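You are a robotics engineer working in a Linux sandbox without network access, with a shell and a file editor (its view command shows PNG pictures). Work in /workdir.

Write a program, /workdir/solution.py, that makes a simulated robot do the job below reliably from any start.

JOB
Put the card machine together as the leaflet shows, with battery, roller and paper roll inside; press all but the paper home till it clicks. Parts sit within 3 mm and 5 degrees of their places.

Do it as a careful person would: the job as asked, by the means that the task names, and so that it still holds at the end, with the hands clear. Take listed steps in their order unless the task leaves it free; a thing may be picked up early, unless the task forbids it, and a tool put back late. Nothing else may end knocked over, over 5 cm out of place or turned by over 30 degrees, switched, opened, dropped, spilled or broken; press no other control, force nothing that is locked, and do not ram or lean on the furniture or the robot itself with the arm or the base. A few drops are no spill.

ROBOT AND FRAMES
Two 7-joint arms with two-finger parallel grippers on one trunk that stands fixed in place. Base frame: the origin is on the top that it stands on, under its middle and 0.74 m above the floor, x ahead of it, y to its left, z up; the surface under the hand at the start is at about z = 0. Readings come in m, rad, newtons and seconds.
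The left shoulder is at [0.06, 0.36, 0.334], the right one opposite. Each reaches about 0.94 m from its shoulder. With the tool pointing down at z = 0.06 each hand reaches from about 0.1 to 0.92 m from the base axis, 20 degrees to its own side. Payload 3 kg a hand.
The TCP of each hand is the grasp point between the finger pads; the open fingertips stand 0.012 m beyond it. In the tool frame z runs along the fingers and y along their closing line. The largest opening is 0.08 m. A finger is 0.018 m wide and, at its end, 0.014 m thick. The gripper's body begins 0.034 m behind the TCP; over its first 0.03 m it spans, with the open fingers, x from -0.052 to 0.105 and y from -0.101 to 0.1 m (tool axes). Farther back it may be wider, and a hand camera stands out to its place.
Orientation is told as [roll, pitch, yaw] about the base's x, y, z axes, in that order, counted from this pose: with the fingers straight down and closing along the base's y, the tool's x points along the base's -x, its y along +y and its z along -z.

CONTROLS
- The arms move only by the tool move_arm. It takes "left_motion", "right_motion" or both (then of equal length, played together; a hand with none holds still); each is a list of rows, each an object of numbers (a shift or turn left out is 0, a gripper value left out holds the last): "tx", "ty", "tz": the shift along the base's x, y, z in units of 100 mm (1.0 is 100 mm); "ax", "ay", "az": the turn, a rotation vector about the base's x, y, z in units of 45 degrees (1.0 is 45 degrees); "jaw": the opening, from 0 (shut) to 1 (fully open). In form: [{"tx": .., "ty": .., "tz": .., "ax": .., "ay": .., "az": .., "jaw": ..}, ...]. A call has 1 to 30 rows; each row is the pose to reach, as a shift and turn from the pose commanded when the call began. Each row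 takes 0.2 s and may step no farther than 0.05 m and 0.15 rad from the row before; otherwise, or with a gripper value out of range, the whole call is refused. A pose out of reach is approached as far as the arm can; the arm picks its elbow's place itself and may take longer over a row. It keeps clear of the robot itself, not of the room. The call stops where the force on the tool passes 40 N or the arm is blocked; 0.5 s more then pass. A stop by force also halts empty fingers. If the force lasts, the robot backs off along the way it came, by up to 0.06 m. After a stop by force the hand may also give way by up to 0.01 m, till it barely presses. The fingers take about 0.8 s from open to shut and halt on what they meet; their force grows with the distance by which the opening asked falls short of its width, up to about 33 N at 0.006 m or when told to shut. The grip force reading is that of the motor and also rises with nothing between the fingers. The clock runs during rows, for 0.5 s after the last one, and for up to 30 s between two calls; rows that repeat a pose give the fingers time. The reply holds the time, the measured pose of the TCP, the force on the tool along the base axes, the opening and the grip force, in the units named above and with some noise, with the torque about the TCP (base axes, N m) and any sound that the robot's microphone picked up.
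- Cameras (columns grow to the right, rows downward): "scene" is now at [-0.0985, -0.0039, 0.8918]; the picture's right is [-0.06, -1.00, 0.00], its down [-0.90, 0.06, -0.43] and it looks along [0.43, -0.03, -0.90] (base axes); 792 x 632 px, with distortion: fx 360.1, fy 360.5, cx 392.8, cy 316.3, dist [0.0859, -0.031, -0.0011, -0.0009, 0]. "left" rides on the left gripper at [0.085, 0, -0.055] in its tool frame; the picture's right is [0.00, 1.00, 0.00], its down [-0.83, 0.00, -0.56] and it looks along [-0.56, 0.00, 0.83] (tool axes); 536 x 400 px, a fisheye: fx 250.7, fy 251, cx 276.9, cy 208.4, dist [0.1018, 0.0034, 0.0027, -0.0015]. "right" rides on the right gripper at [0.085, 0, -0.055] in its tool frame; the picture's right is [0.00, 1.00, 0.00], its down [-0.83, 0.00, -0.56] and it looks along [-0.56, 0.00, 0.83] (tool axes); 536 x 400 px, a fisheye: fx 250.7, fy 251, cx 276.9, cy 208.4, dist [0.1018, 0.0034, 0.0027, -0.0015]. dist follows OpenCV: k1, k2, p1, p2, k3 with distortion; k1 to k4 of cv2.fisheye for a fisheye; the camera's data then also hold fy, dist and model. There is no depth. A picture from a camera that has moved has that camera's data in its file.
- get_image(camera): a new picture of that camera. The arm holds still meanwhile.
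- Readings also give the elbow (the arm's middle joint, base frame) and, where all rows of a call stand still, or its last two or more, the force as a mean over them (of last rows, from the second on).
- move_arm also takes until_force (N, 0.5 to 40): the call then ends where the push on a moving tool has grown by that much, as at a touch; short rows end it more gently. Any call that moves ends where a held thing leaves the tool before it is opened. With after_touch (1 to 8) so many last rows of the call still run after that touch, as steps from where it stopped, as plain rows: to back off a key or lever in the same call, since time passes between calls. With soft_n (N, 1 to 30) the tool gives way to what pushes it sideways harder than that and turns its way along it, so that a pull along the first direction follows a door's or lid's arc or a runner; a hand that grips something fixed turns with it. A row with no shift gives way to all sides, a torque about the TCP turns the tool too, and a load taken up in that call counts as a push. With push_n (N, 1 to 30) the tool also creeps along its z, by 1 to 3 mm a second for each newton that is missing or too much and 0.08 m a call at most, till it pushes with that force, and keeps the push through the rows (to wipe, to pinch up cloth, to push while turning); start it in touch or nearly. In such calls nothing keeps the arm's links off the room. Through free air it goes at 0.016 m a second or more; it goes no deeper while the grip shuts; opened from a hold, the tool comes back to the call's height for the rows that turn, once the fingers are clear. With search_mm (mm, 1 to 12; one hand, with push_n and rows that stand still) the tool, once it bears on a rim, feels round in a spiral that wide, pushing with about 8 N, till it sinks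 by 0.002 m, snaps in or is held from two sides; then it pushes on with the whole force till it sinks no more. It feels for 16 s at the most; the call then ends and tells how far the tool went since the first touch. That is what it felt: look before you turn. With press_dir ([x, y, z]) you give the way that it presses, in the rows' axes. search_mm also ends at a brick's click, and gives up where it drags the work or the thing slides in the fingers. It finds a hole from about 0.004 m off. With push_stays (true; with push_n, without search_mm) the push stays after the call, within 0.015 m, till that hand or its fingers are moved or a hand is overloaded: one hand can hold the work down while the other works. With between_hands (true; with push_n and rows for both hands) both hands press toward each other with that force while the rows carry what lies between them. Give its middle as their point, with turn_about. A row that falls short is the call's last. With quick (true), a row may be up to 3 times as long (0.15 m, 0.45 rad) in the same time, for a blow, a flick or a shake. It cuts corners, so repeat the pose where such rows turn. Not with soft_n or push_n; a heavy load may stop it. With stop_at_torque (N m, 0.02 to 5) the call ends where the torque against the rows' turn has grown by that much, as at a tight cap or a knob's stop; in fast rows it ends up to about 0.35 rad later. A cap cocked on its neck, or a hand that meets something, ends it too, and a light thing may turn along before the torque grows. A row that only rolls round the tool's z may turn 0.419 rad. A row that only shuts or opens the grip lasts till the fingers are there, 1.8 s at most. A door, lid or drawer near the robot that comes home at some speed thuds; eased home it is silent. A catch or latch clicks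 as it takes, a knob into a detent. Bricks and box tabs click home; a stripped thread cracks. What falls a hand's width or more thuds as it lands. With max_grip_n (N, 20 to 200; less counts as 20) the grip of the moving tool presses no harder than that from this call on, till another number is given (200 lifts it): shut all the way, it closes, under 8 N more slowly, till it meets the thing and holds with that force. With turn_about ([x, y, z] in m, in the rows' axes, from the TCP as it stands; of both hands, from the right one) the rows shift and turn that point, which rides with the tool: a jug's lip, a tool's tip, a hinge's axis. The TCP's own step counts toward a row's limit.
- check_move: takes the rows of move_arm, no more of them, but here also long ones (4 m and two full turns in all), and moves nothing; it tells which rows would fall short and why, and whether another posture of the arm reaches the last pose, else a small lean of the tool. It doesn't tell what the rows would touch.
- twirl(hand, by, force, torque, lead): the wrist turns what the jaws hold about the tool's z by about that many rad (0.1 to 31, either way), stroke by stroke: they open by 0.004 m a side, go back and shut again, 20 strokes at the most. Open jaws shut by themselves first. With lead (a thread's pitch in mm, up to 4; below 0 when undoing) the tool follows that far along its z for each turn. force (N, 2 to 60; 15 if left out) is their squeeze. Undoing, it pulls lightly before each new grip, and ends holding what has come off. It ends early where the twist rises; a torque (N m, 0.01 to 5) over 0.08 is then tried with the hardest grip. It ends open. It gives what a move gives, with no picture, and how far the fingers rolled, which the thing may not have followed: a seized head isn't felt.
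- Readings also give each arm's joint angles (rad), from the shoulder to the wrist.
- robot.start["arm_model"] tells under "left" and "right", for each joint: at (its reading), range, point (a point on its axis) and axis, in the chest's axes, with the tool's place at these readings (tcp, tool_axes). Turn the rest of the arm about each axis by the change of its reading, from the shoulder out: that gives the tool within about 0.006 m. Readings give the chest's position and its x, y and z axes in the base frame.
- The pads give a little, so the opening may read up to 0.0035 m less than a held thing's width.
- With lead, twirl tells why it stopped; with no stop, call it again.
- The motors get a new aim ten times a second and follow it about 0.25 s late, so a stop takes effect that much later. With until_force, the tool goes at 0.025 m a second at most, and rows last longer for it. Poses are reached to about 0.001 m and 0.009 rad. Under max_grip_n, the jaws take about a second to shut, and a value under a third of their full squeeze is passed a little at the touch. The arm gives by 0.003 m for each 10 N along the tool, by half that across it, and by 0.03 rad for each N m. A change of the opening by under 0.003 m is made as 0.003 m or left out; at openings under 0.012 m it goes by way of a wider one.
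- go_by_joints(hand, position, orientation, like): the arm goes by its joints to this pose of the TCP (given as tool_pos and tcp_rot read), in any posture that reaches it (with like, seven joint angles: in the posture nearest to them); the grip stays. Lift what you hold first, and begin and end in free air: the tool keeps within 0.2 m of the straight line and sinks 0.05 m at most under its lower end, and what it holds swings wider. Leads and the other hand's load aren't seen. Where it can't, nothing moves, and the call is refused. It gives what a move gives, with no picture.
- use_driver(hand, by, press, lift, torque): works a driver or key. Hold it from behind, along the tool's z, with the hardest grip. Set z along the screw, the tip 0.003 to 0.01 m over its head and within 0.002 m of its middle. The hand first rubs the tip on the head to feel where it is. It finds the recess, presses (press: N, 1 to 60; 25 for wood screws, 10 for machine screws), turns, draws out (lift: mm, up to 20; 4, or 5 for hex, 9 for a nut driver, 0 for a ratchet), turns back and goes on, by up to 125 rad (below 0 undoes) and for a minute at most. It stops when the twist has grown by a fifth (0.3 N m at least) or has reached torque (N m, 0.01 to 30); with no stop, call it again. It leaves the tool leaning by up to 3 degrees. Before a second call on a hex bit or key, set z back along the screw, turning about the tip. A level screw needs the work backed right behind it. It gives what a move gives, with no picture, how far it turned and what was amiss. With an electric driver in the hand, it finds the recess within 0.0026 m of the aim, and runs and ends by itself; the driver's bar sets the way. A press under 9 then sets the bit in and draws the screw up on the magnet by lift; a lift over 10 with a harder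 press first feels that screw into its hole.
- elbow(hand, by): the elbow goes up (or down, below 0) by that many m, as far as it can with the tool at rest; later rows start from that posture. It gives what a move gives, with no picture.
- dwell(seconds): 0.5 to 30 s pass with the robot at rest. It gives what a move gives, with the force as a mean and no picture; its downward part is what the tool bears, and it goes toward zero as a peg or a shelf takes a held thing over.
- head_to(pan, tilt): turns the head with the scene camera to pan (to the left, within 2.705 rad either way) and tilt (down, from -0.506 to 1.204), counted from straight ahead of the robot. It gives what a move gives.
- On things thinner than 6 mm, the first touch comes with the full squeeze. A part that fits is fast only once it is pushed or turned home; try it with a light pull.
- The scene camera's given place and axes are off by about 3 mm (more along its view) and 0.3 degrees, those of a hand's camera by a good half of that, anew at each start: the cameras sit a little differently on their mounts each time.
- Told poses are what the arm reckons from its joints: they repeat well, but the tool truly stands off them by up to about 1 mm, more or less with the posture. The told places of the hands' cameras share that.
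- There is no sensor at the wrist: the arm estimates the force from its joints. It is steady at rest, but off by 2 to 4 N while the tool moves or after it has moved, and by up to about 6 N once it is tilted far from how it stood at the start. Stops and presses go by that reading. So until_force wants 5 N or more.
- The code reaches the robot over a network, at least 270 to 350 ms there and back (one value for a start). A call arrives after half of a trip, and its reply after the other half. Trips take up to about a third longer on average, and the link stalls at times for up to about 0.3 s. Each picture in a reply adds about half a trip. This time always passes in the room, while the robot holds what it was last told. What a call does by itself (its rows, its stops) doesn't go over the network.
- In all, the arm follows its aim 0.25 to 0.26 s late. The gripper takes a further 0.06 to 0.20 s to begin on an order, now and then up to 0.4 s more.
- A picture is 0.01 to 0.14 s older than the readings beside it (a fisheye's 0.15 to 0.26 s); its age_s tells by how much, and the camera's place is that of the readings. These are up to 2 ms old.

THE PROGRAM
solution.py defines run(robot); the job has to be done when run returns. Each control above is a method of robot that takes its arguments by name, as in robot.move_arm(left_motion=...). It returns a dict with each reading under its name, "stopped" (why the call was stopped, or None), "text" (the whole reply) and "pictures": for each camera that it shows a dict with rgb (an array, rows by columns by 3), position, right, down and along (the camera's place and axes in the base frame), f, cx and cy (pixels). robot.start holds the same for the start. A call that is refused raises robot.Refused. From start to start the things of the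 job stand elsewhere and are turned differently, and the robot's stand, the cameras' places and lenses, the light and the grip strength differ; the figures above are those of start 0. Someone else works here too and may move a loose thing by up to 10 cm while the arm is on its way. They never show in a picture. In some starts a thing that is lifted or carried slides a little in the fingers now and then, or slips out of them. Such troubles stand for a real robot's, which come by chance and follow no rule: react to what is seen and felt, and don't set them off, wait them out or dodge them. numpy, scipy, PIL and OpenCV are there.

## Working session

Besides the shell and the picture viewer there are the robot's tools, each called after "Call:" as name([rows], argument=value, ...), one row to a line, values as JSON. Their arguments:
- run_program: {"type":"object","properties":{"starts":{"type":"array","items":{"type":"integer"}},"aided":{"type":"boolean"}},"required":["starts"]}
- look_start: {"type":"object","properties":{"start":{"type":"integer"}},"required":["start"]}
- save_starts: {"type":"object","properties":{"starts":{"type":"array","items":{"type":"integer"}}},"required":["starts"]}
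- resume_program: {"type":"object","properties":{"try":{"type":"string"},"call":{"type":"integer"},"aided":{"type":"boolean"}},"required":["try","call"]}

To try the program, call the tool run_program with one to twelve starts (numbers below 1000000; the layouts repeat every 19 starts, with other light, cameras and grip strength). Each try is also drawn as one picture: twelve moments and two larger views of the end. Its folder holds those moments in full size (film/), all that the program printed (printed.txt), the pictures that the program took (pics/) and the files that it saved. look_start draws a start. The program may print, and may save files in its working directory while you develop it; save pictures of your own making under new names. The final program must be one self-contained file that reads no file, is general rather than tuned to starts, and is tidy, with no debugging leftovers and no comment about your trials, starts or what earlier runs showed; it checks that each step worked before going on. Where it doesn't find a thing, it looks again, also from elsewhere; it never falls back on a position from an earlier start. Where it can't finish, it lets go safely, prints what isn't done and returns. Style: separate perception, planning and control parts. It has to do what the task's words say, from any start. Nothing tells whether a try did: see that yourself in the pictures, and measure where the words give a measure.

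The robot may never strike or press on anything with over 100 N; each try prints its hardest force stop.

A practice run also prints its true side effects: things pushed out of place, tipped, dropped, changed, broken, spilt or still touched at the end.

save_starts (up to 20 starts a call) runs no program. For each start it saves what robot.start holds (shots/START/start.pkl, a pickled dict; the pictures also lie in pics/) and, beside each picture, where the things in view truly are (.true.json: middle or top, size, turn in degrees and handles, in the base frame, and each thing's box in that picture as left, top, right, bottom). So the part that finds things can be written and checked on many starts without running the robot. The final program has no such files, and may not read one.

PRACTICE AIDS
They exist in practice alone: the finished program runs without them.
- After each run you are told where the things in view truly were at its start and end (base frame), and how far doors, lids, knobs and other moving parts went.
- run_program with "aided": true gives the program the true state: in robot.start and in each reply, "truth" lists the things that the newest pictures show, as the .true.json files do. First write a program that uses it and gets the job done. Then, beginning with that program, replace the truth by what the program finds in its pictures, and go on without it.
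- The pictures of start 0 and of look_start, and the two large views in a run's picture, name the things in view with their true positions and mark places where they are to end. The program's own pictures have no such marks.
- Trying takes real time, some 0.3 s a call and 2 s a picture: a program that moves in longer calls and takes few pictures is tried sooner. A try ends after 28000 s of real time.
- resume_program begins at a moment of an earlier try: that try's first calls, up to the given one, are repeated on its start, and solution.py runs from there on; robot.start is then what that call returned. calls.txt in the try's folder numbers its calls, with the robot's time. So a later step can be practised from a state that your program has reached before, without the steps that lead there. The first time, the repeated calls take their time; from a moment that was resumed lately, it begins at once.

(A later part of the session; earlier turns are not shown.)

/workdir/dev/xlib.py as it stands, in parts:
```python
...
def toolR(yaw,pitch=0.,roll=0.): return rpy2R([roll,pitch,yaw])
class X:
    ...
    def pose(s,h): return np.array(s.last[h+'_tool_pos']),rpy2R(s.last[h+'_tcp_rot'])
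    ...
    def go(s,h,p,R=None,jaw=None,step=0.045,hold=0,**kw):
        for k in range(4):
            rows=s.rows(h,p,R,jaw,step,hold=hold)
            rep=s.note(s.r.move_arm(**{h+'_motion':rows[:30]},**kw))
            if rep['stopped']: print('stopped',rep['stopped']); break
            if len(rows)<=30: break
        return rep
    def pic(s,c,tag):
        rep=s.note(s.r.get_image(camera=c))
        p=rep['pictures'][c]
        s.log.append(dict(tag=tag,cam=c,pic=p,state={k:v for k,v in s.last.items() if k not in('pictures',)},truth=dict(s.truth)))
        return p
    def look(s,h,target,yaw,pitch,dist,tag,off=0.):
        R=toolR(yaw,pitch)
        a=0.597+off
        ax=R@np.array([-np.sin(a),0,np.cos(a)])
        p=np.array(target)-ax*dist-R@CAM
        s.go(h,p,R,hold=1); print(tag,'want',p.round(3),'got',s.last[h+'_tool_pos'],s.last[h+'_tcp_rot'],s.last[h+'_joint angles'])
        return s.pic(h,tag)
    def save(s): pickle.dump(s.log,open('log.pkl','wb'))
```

```bash
cd /workdir; cat > dev/vw.py <<'EOF'
import pickle,cv2,numpy as np,sys
def load(run): return {e['tag']:e for e in pickle.load(open(run+'/log.pkl','rb'))}
def sheet(ims,cols,out,scale=1,rot=False,labels=None):
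    L=[]
    for i,im in enumerate(ims):
        if rot: im=im[::-1,::-1]
        im=cv2.resize(np.ascontiguousarray(im),None,fx=scale,fy=scale,interpolation=cv2.INTER_CUBIC)
        if labels: cv2.putText(im,str(labels[i]),(4,14),0,0.5,(255,0,255),1)
        L.append(im)
    H=max(i.shape[0] for i in L);W=max(i.shape[1] for i in L)
    L=[np.pad(i,((0,H-i.shape[0]),(0,W-i.shape[1]),(0,0))) for i in L]
    while len(L)%cols: L.append(np.zeros_like(L[0]))
    cv2.imwrite(out,np.vstack([np.hstack(L[i:i+cols]) for i in range(0,len(L),cols)])[...,::-1])
EOF
python3 -c "
import sys; sys.path.insert(0,'dev')
from vw import *
L=load('runs/002_start0')
sheet([L[k]['pic']['rgb'][70:330,130:430] for k in ['leafA0','leafA1','leafA2','leafA3','leafB3','leafB2','leafB1','leafB0','leafC0','leafC1']],4,'v/a.png',1.6,True)
sheet([L[k]['pic']['rgb'] for k in ['bodytop0','bodytop2','bodyobl0','bodyobl2']],2,'v/b.png',1.8,True)
sheet([L[k]['pic']['rgb'] for k in ['bodyside0','bodyside1','bodyside2','plate']],2,'v/c.png',1.8,True)
"
```

```text
(no output)
```

View /workdir/v/a.png

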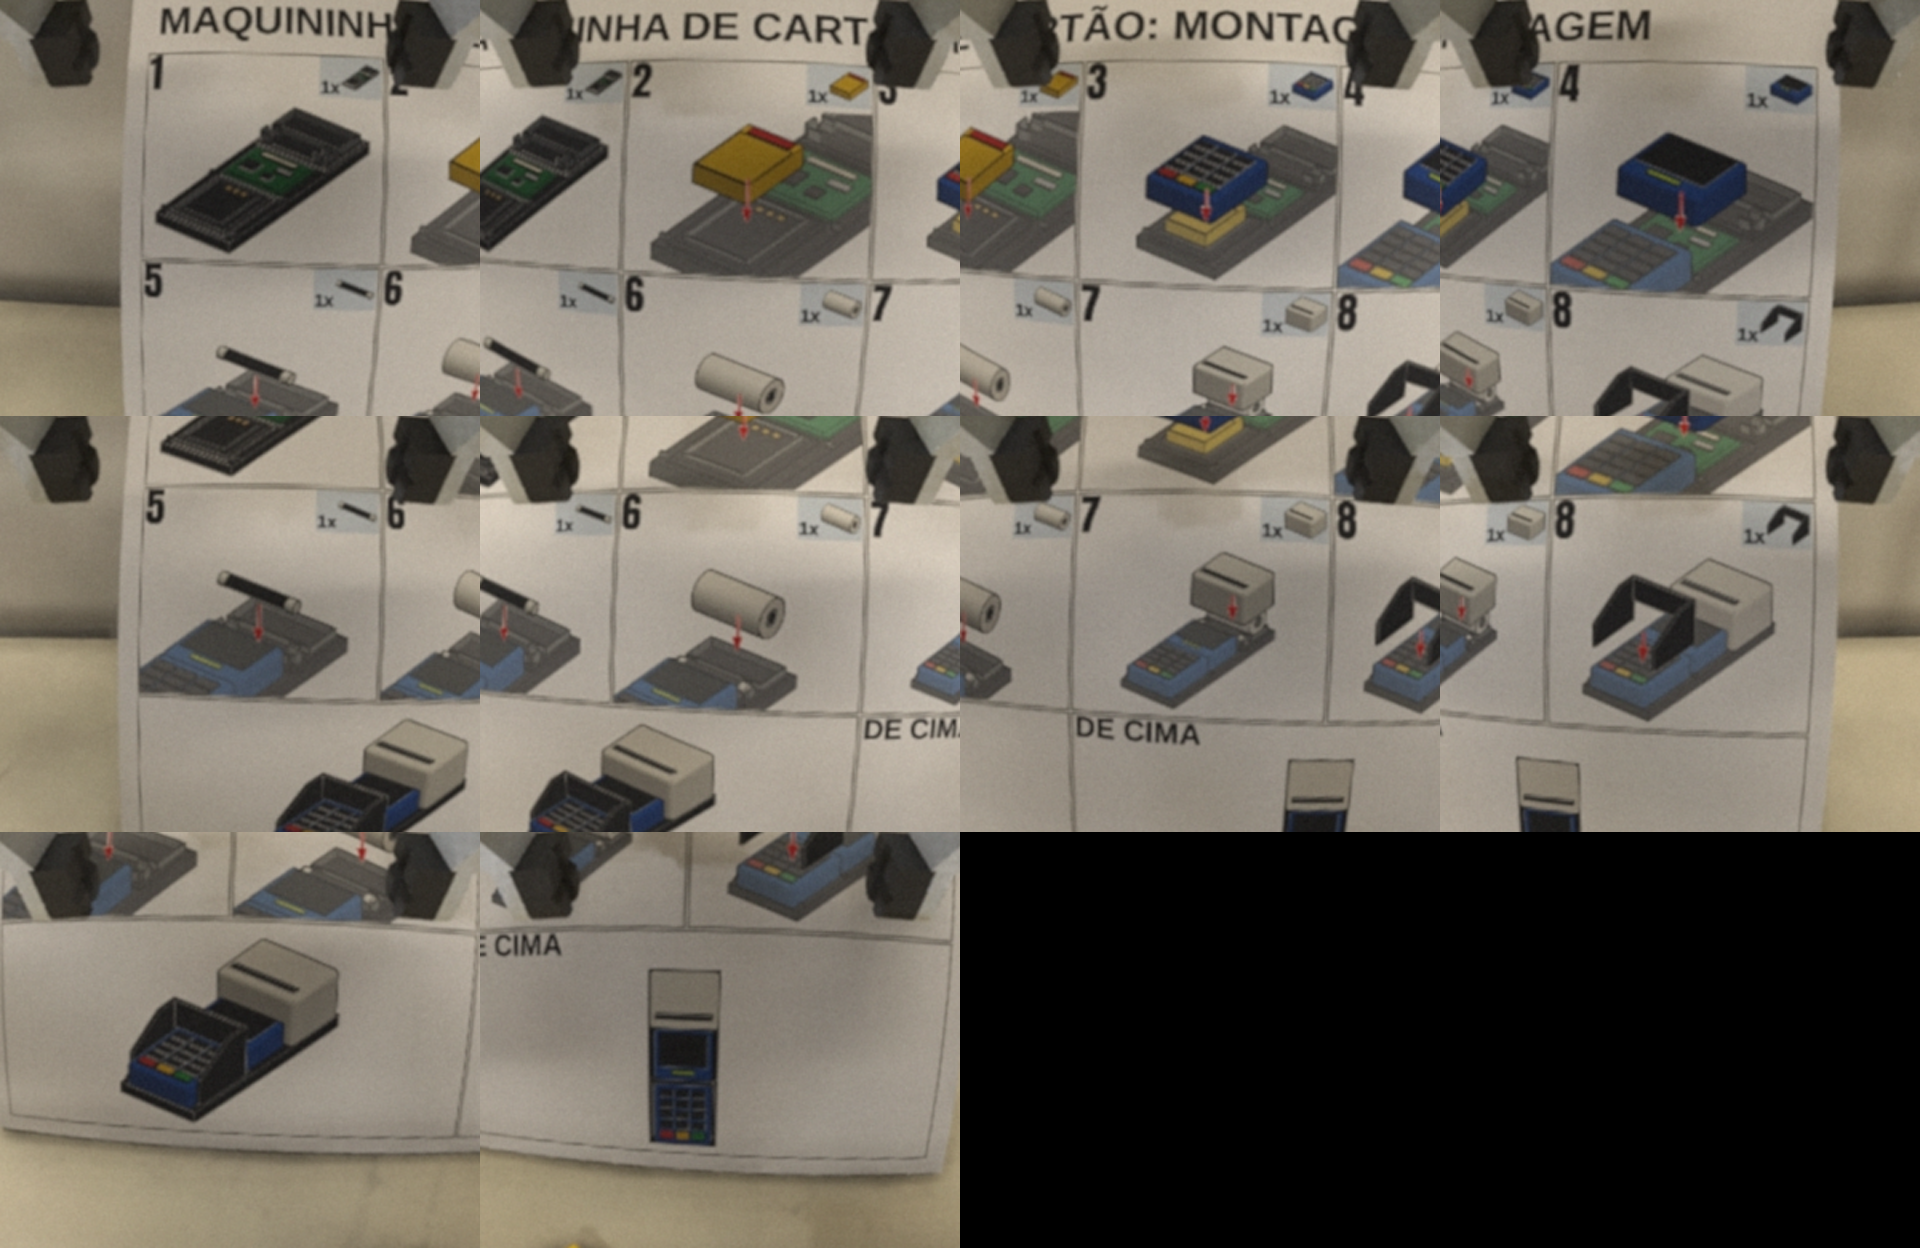

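View /workdir/v/b.png

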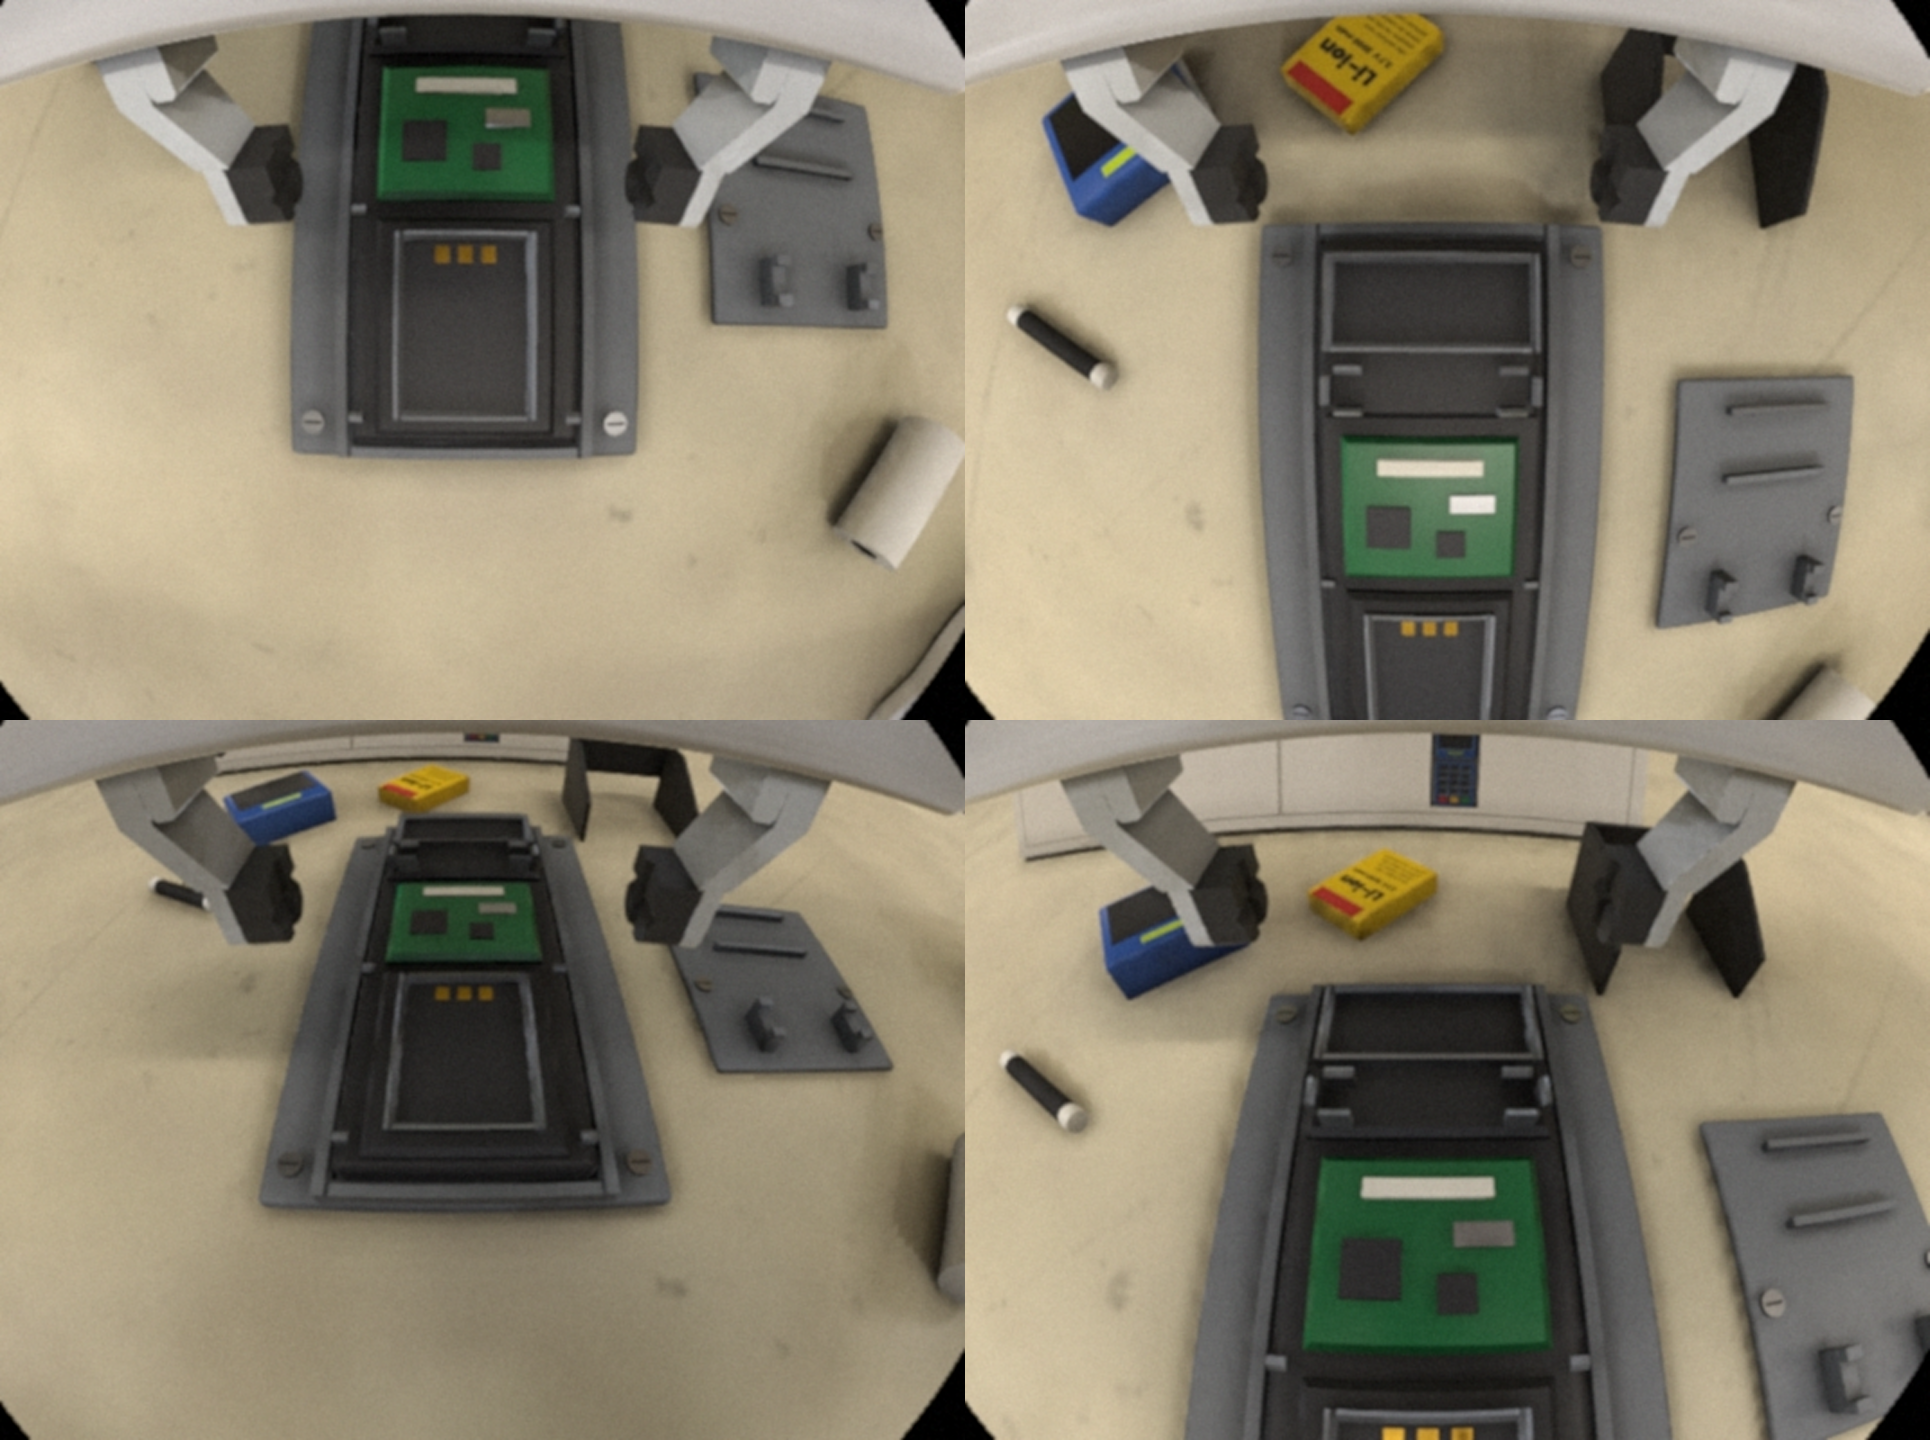

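View /workdir/v/c.png

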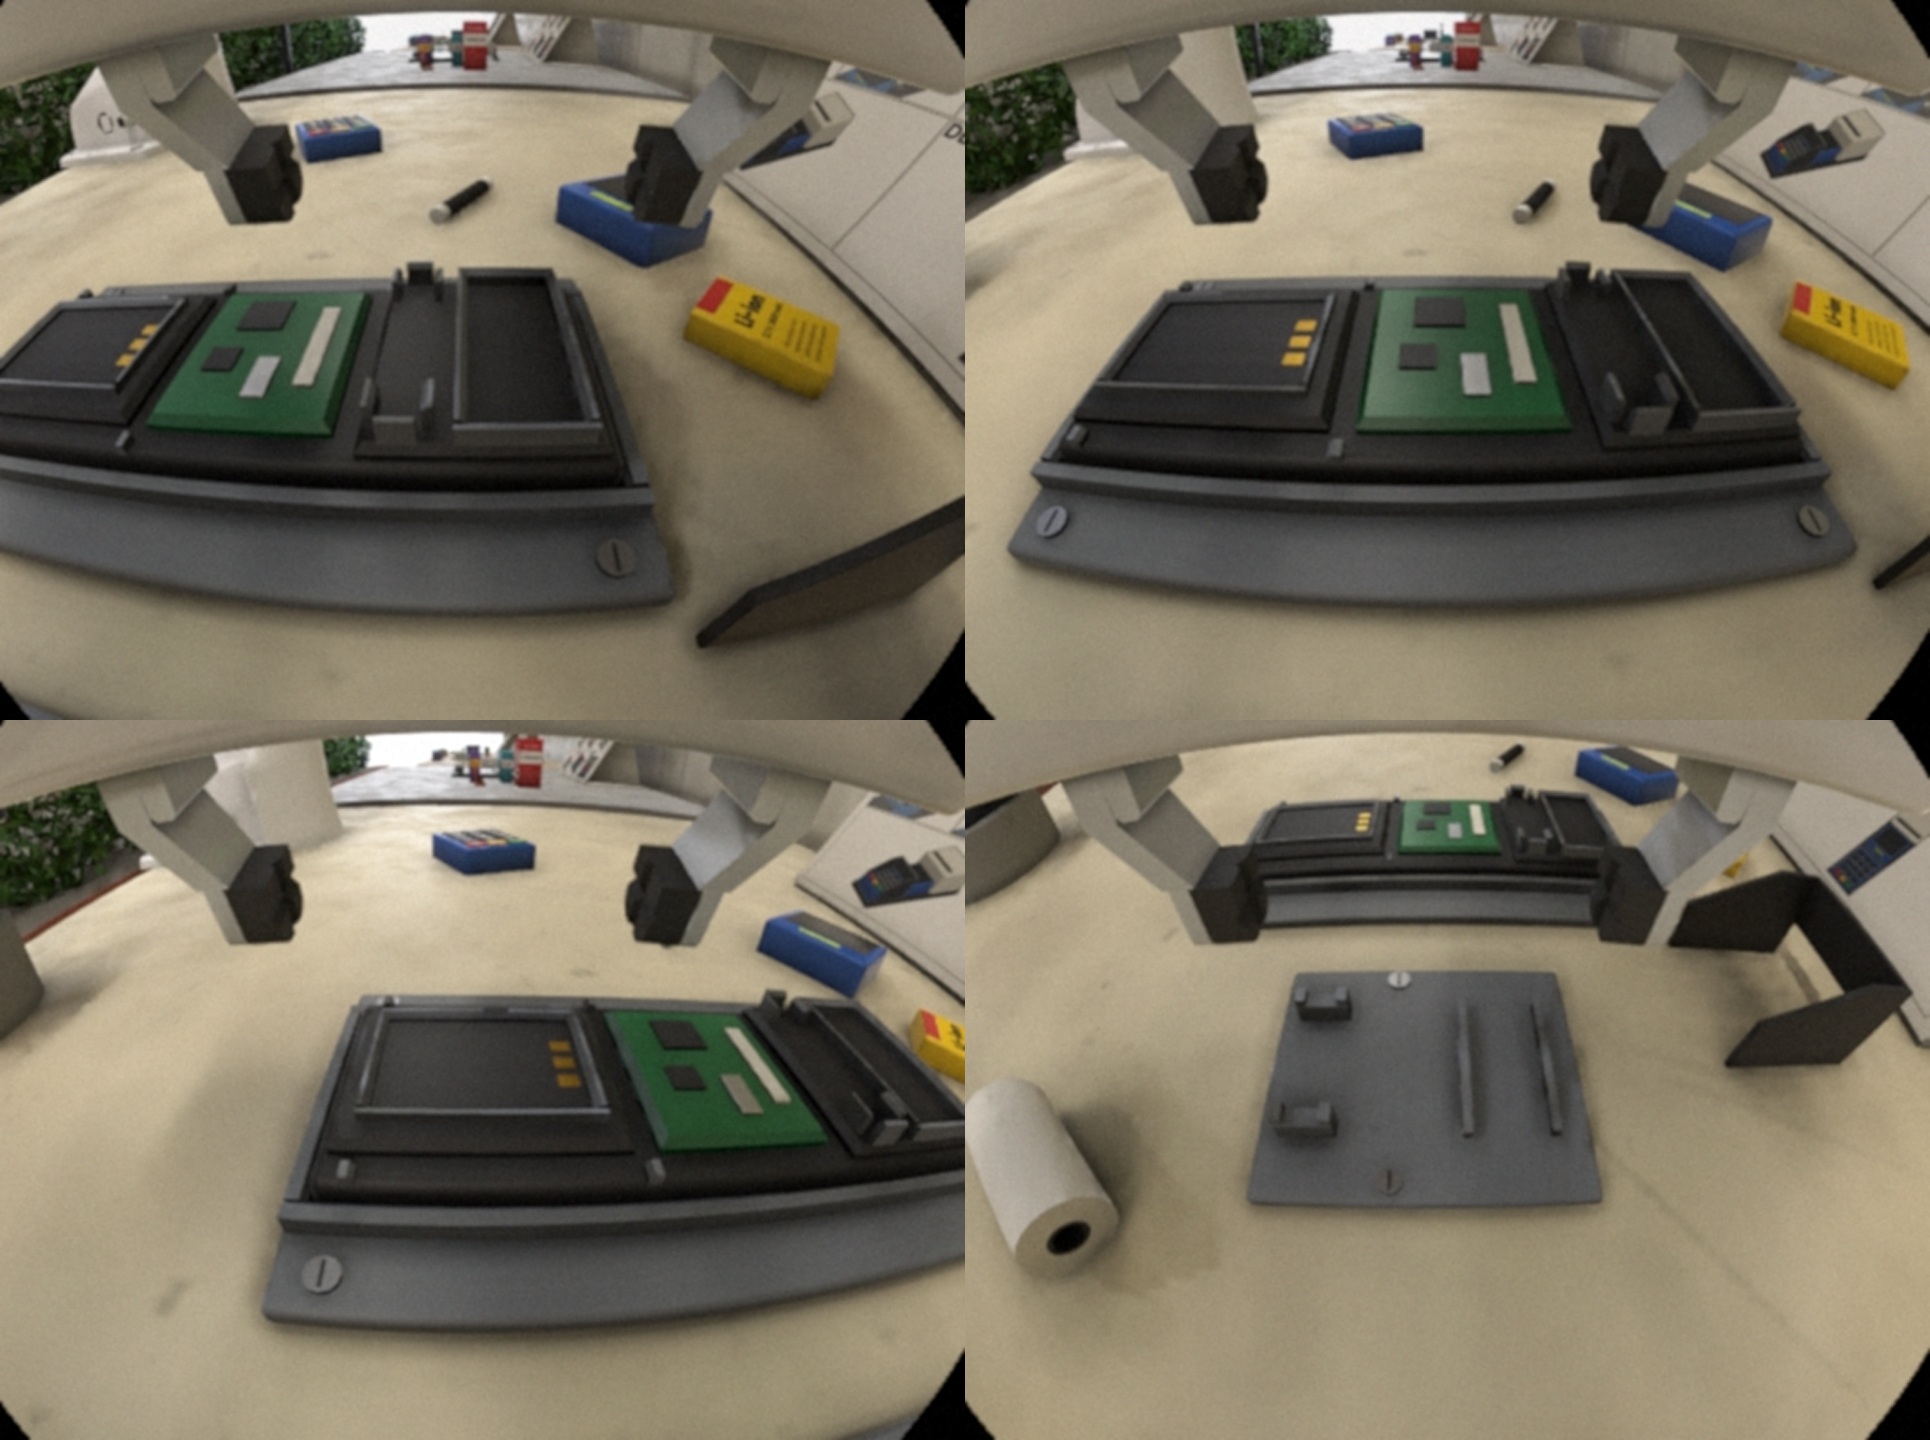

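```bash
cd /workdir; cat >> dev/vw.py <<'EOF'
def project(pic,P):
    P=np.asarray(P,float)-pic['position']
    x,y,z=P@pic['right'],P@pic['down'],P@pic['along']
    k=pic['dist']
    if pic['model']=='fisheye':
        r=np.hypot(x,y)+1e-12; t=np.arctan2(r,z); t2=t*t
        s=t*(1+t2*(k[0]+t2*(k[1]+t2*(k[2]+t2*k[3]))))/r
        u,v=x*s,y*s
    else:
        x,y=x/z,y/z; r2=x*x+y*y; s=1+r2*(k[0]+r2*(k[1]+r2*k[4]))
        u=x*s+2*k[2]*x*y+k[3]*(r2+2*x*x); v=y*s+k[2]*(r2+2*y*y)+2*k[3]*x*y
    return np.stack([pic['f']*u+pic['cx'],pic['fy']*v+pic['cy']],-1)
def rect(pic,o,ex,ey,xr,yr,res=0.0002,grid=0.01,gamma=1.0):
    xs=np.arange(xr[0],xr[1],res); ys=np.arange(yr[1],yr[0],-res)
    P=np.array(o)+xs[None,:,None]*np.array(ex)+ys[:,None,None]*np.array(ey)
    uv=project(pic,P).astype(np.float32)
    im=cv2.remap(pic['rgb'],uv[...,0],uv[...,1],cv2.INTER_CUBIC)
    im=(255*(im/255.)**gamma).astype(np.uint8)
    if grid:
        for gx in np.arange(np.ceil(xr[0]/grid),xr[1]/grid)*grid:
            c=int(round((gx-xr[0])/res)); cv2.putText(im,'%d'%round(gx*1000),(c-8,10),0,0.35,(255,0,255),1)
            for gy in np.arange(np.ceil(yr[0]/grid),yr[1]/grid)*grid:
                r=int(round((yr[1]-gy)/res))
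                cv2.circle(im,(c,r),1,(255,0,0),-1)
                cv2.putText(im,'%d'%round(gy*1000),(0,r+4),0,0.35,(255,0,255),1)
    return im
EOF
python3 -c "
import sys; sys.path.insert(0,'dev')
from vw import *
L=load('runs/002_start0')
o=[0.321,-0.05,0.022]
sheet([rect(L[k]['pic'],o,[1,0,0],[0,1,0],(-.11,.11),(-.045,.045),0.00014,gamma=0.6) for k in ['bodytop0','bodytop2']],1,'v/a.png')
"
```

```text
(no output)
```

View /workdir/v/a.png

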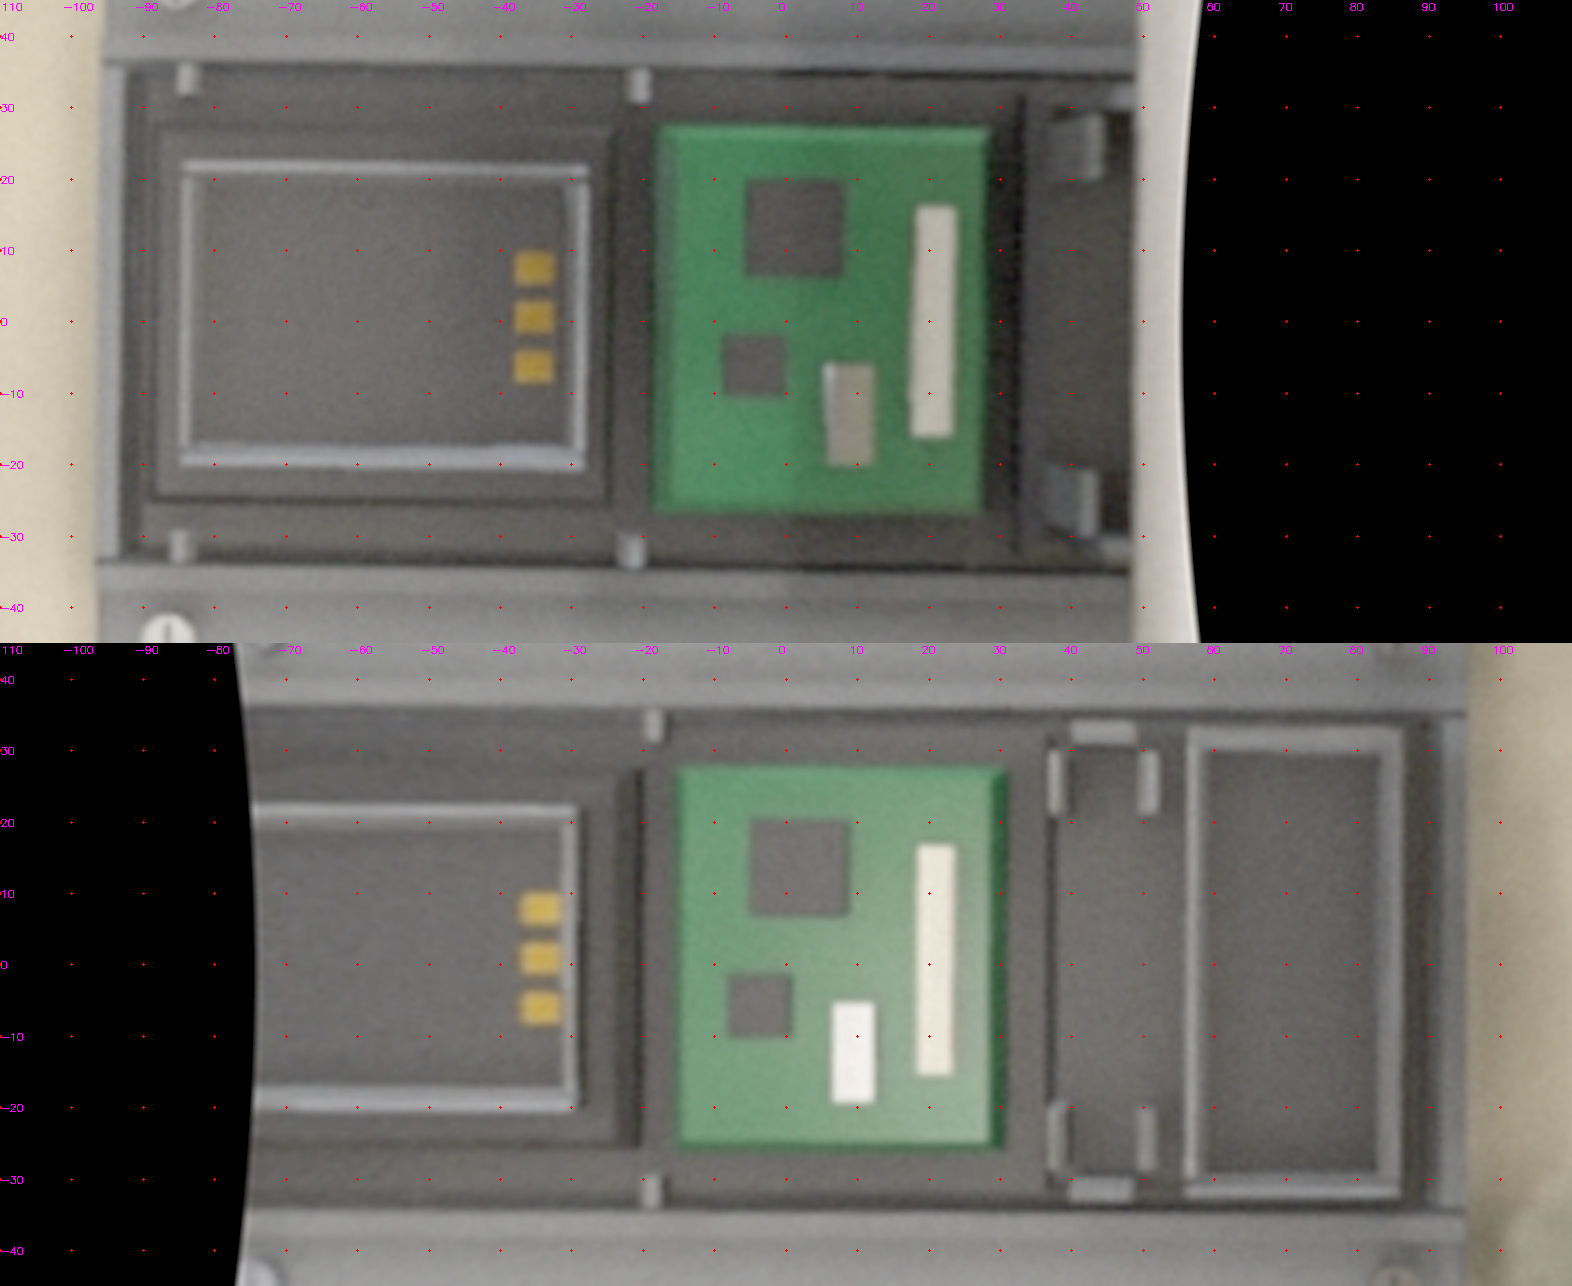

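```bash
cd /workdir; cat dev/xlib.py > solution.py; cat >> solution.py <<'EOF'
def run(robot):
    x=X(robot)
    T={k.split()[-1]:np.array(v['centre']) for k,v in x.truth.items()}
    Y={k.split()[-1]:np.radians(v['yaw']) for k,v in x.truth.items()}
    x.go('left',[0.40,0.36,0.33],toolR(0))
    x.go('right',[0.40,-0.36,0.33],toolR(0))
    def up(h):
        p,R=x.pose(h); x.go(h,[p[0],p[1],0.16])
    def views(h,n,yaws,d=0.15):
        for i,yw in enumerate(yaws):
            if i==0: x.look(h,T[n],yw,0.597,d,f'{n}top')
            x.look(h,T[n],yw,-0.1,d,f'{n}{i}')
        up(h)
    r=np.radians
    views('right','cover',[r(-11),r(-101),r(-11),r(79),r(169)],0.16)
    x.go('right',[0.3,-0.23,0.16],toolR(r(90)))
    views('right','roll',[r(51),r(-39)])
    views('right','shield',[r(1),r(91),r(160)],0.16)
    x.go('right',[0.4,-0.05,0.16],toolR(r(90)))
    views('right','battery',[r(48),r(-42)],0.14)
    for i,yw in enumerate([-90,-45,0,45,90,135,180]):
        x.look('right',[0.328,-0.05,0.02],r(yw),0.,0.14,f'cal{i}')
    x.look('right',[0.37,-0.05,0.02],r(180),-0.2,0.115,f'cal7')
    x.look('right',[0.37,-0.05,0.02],r(135),-0.3,0.11,f'cal8')
    x.look('right',[0.365,-0.05,0.02],r(90),-0.6,0.11,f'cal9')
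    x.look('right',[0.28,-0.05,0.02],r(90),-0.6,0.11,f'cal10')
    up('right')
    x.go('right',[0.35,-0.2,0.2],toolR(r(90),-0.8)); 
    x.go('right',[0.30,-0.15,0.15],toolR(r(150),-0.8)); x.pic('right','mast0')
    x.go('right',[0.30,-0.15,0.4],toolR(r(150),-0.8)); x.pic('right','mast1')
    x.go('right',[0.35,-0.25,0.2],toolR(r(90),-0.97))
    views('left','keypad',[r(24),r(-66),r(-156)])
    x.go('left',[0.4,0.15,0.16],toolR(r(-60)))
    views('left','screen',[r(-58),r(32)])
    views('left','roller',[r(-27),r(63)],0.13)
    x.go('right',[0.38,-0.1,0.22],toolR(r(90),-0.97))
    x.go('left',[0.38,0.1,0.12],toolR(0)); x.pic('right','hand0');x.pic('scene','hand0s')
    x.go('left',[0.38,0.1,0.12],toolR(r(-90))); x.pic('right','hand1')
    x.go('left',[0.38,0.0,0.15],toolR(r(-90))); x.pic('right','hand2')
    x.go('left',[0.38,0.0,0.15],toolR(r(-90)),jaw=0.,hold=5); x.pic('right','hand3'); x.pic('left','closed')
    x.save()
EOF
```

```text
(no output)
```

Call:
run_program(starts=[0], aided=true)

```text
start 0: the program ran to its end; ended at 158 s after 104 calls; force stops 0; side effects: none; picture: runs/003_start0/film.png
truly, at the start (base frame, m): thermal paper roll middle [0.2, -0.23, 0.015], turned 141.0 degrees; card machine battery middle [0.486, -0.025, 0.006], turned 48.0 degrees; card machine keypad middle [0.274, 0.236, 0.011], turned 24.0 degrees; card machine screen middle [0.463, 0.067, 0.01], turned -58.0 degrees; printer roller middle [0.379, 0.098, 0.004], turned -117.0 degrees; printer cover middle [0.303, -0.388, 0.02], turned 79.0 degrees; privacy shield middle [0.456, -0.149, 0.022], turned -89.0 degrees; leaflet middle [0.654, 0.031, 0.133], turned -93.0 degrees; card machine body middle [0.321, -0.05, 0.017], turned -90.0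 degrees
truly, at the end (base frame, m): thermal paper roll middle [0.2, -0.23, 0.015], turned 141.0 degrees; card machine battery middle [0.486, -0.025, 0.006], turned 48.0 degrees; card machine keypad middle [0.274, 0.236, 0.011], turned 24.0 degrees; card machine screen middle [0.463, 0.067, 0.01], turned -58.0 degrees; printer roller middle [0.379, 0.098, 0.004], turned -117.0 degrees; printer cover middle [0.259, -0.475, 0.02], turned 77.0 degrees; privacy shield middle [0.456, -0.149, 0.022], turned -89.0 degrees; card machine body middle [0.321, -0.05, 0.017], turned -90.0 degrees; leaflet middle [0.669, 0.029, 0.133], turned -93.0 degrees
, -0.005, 0.002] [2.313, 0.773, -1.272, 2.564, 1.258, 0.773, 0.003]
cal3 want [ 0.332 -0.046  0.081] got [0.3328, -0.0461, 0.0809] [-0.002, 0.006, 0.782] [2.267, 0.689, -1.23, 2.56, 1.175, 0.709, -0.728]
cal4 want [ 0.328 -0.044  0.081] got [0.3279, -0.0439, 0.0809] [0.001, 0.0, 1.574] [2.217, 0.574, -1.173, 2.58, 1.079, 0.606, -1.457]
cal5 want [ 0.324 -0.046  0.081] got [0.3236, -0.0452, 0.0807] [0.002, 0.0, 2.355] [2.135, 0.452, -1.093, 2.611, 0.939, 0.501, -2.143]
cal6 want [ 0.322 -0.05   0.081] got [0.3221, -0.0497, 0.0801] [0.0, 0.0, -3.138] [2.011, 0.346, -0.988, 2.646, 0.784, 0.412, -2.836]
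cal7 want [ 0.358 -0.05   0.063] got [0.3573, -0.0501, 0.0635] [0.002, -0.204, 3.135] [1.71, 0.457, -0.855, 2.463, 0.838, 0.696, -2.99]
cal8 want [ 0.362 -0.042  0.061] got [0.3622, -0.0425, 0.0615] [-0.005, -0.3, 2.358] [1.691, 0.464, -0.862, 2.473, 1.183, 0.707, -2.532]
cal9 want [ 0.365 -0.051  0.063] got [0.3649, -0.0508, 0.0629] [0.005, -0.595, 1.565] [1.574, 0.38, -0.782, 2.576, 1.894, 0.663, -2.473]
cal10 want [ 0.28  -0.051  0.063] got [0.28, -0.0521, 0.0621] [-0.007, -0.604, 1.581] [1.726, 0.25, -0.747, 2.723, 2.149, 0.557, -2.63]
keypadtop want [0.31  0.252 0.068] got [0.3094, 0.252, 0.0682] [0.005, 0.592, 0.422] [0.187, 0.108, 0.065, 2.782, 0.49, 0.801, 0.229]
keypad0 want [0.268 0.233 0.08 ] got [0.2752, 0.2372, 0.0773] [0.0, 0.011, 0.421] [-0.559, -0.866, 1.648, 3.032, 1.555, 0.873, 0.005]
keypad1 want [0.271 0.242 0.08 ] got [0.2763, 0.2366, 0.0769] [-0.004, 0.01, 0.277] [-0.562, -0.876, 1.653, 3.028, 1.56, 0.881, -0.14]
keypad2 want [0.28  0.239 0.08 ] got [0.2793, 0.2385, 0.0796] [0.002, -0.101, -2.724] [-0.651, -0.761, 1.578, 3.004, 1.433, 0.871, -3.175]
screentop want [0.484 0.034 0.067] got [0.4836, 0.0339, 0.0661] [0.005, 0.595, -1.009] [0.248, 0.766, 0.532, 1.751, -0.515, 1.367, 0.028]
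screen0 want [0.46  0.072 0.079] got [0.46, 0.0723, 0.0789] [0.0, -0.103, -1.019] [-0.089, 0.405, 0.611, 2.445, -0.581, 0.319, 0.003]
screen1 want [0.458 0.064 0.079] got [0.4574, 0.063, 0.0792] [-0.005, -0.1, 0.565] [0.435, 0.335, 0.183, 2.414, -0.41, 0.384, 1.55]
rollertop want [0.414 0.08  0.041] got [0.4142, 0.081, 0.0404] [0.0, 0.599, -0.475] [0.211, 0.609, 0.422, 2.084, -0.162, 1.101, 0.283]
roller0 want [0.385 0.095 0.057] got [0.3852, 0.0942, 0.0583] [0.0, -0.1, -0.471] [0.386, 0.274, 0.195, 2.67, -0.539, 0.12, 0.634]
roller1 want [0.382 0.104 0.057] got [0.3822, 0.1033, 0.0568] [0.004, -0.101, 1.101] [0.829, 0.255, -0.152, 2.648, -0.223, 0.276, 2.0]
```

```bash
cd /workdir; cut -c1-150 runs/003_start0/printed.txt | head -20; python3 -c "
import sys; sys.path.insert(0,'dev')
from vw import *
L=load('runs/003_start0')
print([(k,e['truth']['printer cover']['centre'][0],e['truth']['leaflet']['centre'][0]) for k,e in L.items()][:20])
ks=[k for k in L if k[:4] in('cove','roll','shie','batt','keyp','scre')]
sheet([L[k]['pic']['rgb'][110:310,170:390] for k in ks],7,'v/a.png',1.25,True,ks)
ks=['mast0','mast1','hand0','hand1','hand3','closed']
sheet([L[k]['pic']['rgb'] for k in ks],3,'v/b.png',1.2,True,ks)
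"
```

```text
covertop want [ 0.342 -0.396  0.087] got [0.3408, -0.395, 0.0868] [0.0, 0.597, -0.192] [0.017, 0.108, -0.152, 2.681, 0.058, 0.949, 0.005]
cover0 want [ 0.291 -0.386  0.096] got [0.3023, -0.388, 0.0939] [0.002, 0.065, -0.192] [2.007, 1.061, -1.562, 3.035, 1.47, 1.108, -0.796]
cover1 want [ 0.305 -0.376  0.096] got [0.3031, -0.3877, 0.0939] [-0.007, 0.063, -0.237] [2.007, 1.115, -1.543, 3.03, 1.489, 1.155, -0.75]
cover2 want [ 0.291 -0.386  0.096] got [0.3031, -0.3878, 0.0939] [-0.007, 0.065, -0.236] [2.007, 1.114, -1.545, 3.03, 1.489, 1.155, -0.75]
cover3 want [ 0.301 -0.4    0.096] got [0.3031, -0.3878, 0.0939] [-0.007, 0.065, -0.236] [2.007, 1.114, -1.545, 3.03, 1.489, 1.155, -0.75]
cover4 want [ 0.315 -0.39   0.096] got [0.3136, -0.3904, 0.0966] [-0.017, -0.103, -3.068] [1.936, 1.192, -1.534, 2.976, 1.454, 1.253, 2.072]
rolltop want [ 0.225 -0.199  0.072] got [0.3142, -0.3902, 0.0989] [-0.018, -0.103, -3.066] [1.941, 1.223, -1.539, 2.974, 1.456, 1.286, 2.072]
roll0 want [ 0.196 -0.235  0.084] got [0.3142, -0.3902, 0.0989] [-0.018, -0.103, -3.066] [1.941, 1.223, -1.539, 2.974, 1.456, 1.286, 2.072]
roll1 want [ 0.195 -0.226  0.084] got [0.3141, -0.3889, 0.0988] [-0.017, -0.103, -3.058] [1.946, 1.223, -1.539, 2.974, 1.456, 1.285, 2.066]
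shieldtop want [ 0.495 -0.148  0.089] got [0.4948, -0.1482, 0.0888] [-0.007, 0.606, 0.016] [1.353, 0.956, -1.1, 1.932, 0.892, 1.571, -0.239]
shield0 want [ 0.443 -0.149  0.098] got [0.4435, -0.1494, 0.0984] [0.005, -0.11, 0.016] [2.019, 0.845, -1.318, 2.543, 1.337, 0.757, -0.374]
shield1 want [ 0.456 -0.162  0.098] got [0.4563, -0.1616, 0.0982] [-0.003, -0.096, 1.588] [1.812, 0.628, -1.243, 2.51, 1.18, 0.73, -1.972]
shield2 want [ 0.468 -0.153  0.098] got [0.4679, -0.1533, 0.0983] [0.007, -0.098, 2.794] [1.641, 0.539, -1.112, 2.426, 0.883, 0.747, -2.969]
batterytop want [0.512 0.004 0.053] got [0.5121, 0.0041, 0.0524] [0.0, 0.6, 0.836] [1.456, 1.265, -1.08, 1.447, 0.817, 1.639, -0.599]
battery0 want [ 0.486 -0.025  0.067] got [0.4857, -0.025, 0.0667] [0.002, -0.105, 0.841] [1.847, 1.0, -1.148, 2.187, 1.379, 0.881, -1.026]
battery1 want [ 0.486 -0.025  0.067] got [0.4867, -0.0248, 0.0676] [-0.002, -0.103, -0.726] [1.88, 1.073, -1.178, 2.145, 1.23, 0.918, 0.686]
cal0 want [ 0.328 -0.056  0.081] got [0.3286, -0.0566, 0.0797] [0.003, -0.004, -1.569] [2.386, 0.93, -1.328, 2.576, 1.367, 0.915, 1.529]
cal1 want [ 0.332 -0.054  0.081] got [0.3328, -0.0541, 0.081] [-0.003, 0.002, -0.784] [2.346, 0.862, -1.309, 2.566, 1.316, 0.862, 0.757]
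cal2 want [ 0.334 -0.05   0.081] got [0.3336, -0.0494, 0.0813] [0.002, -0.005, 0.002] [2.313, 0.773, -1.272, 2.564, 1.258, 0.773, 0.003]
cal3 want [ 0.332 -0.046  0.081] got [0.3328, -0.0461, 0.0809] [-0.002, 0.006, 0.782] [2.267, 0.689, -1.23, 2.56, 1.175, 0.709, -0.728]
[('covertop', 0.259, 0.654), ('cover0', 0.259, 0.654), ('cover1', 0.259, 0.654), ('cover2', 0.259, 0.654), ('cover3', 0.259, 0.654), ('cover4', 0.259, 0.654), ('rolltop', 0.259, 0.654), ('roll0', 0.259, 0.654), ('roll1', 0.259, 0.654), ('shieldtop', 0.259, 0.654), ('shield0', 0.259, 0.654), ('shield1', 0.259, 0.654), ('shield2', 0.259, 0.654), ('batterytop', 0.259, 0.669), ('battery0', 0.259, 0.669), ('battery1', 0.259, 0.669), ('cal0', 0.259, 0.669), ('cal1', 0.259, 0.669), ('cal2', 0.259, 0.669), ('cal3', 0.259, 0.669)]
```

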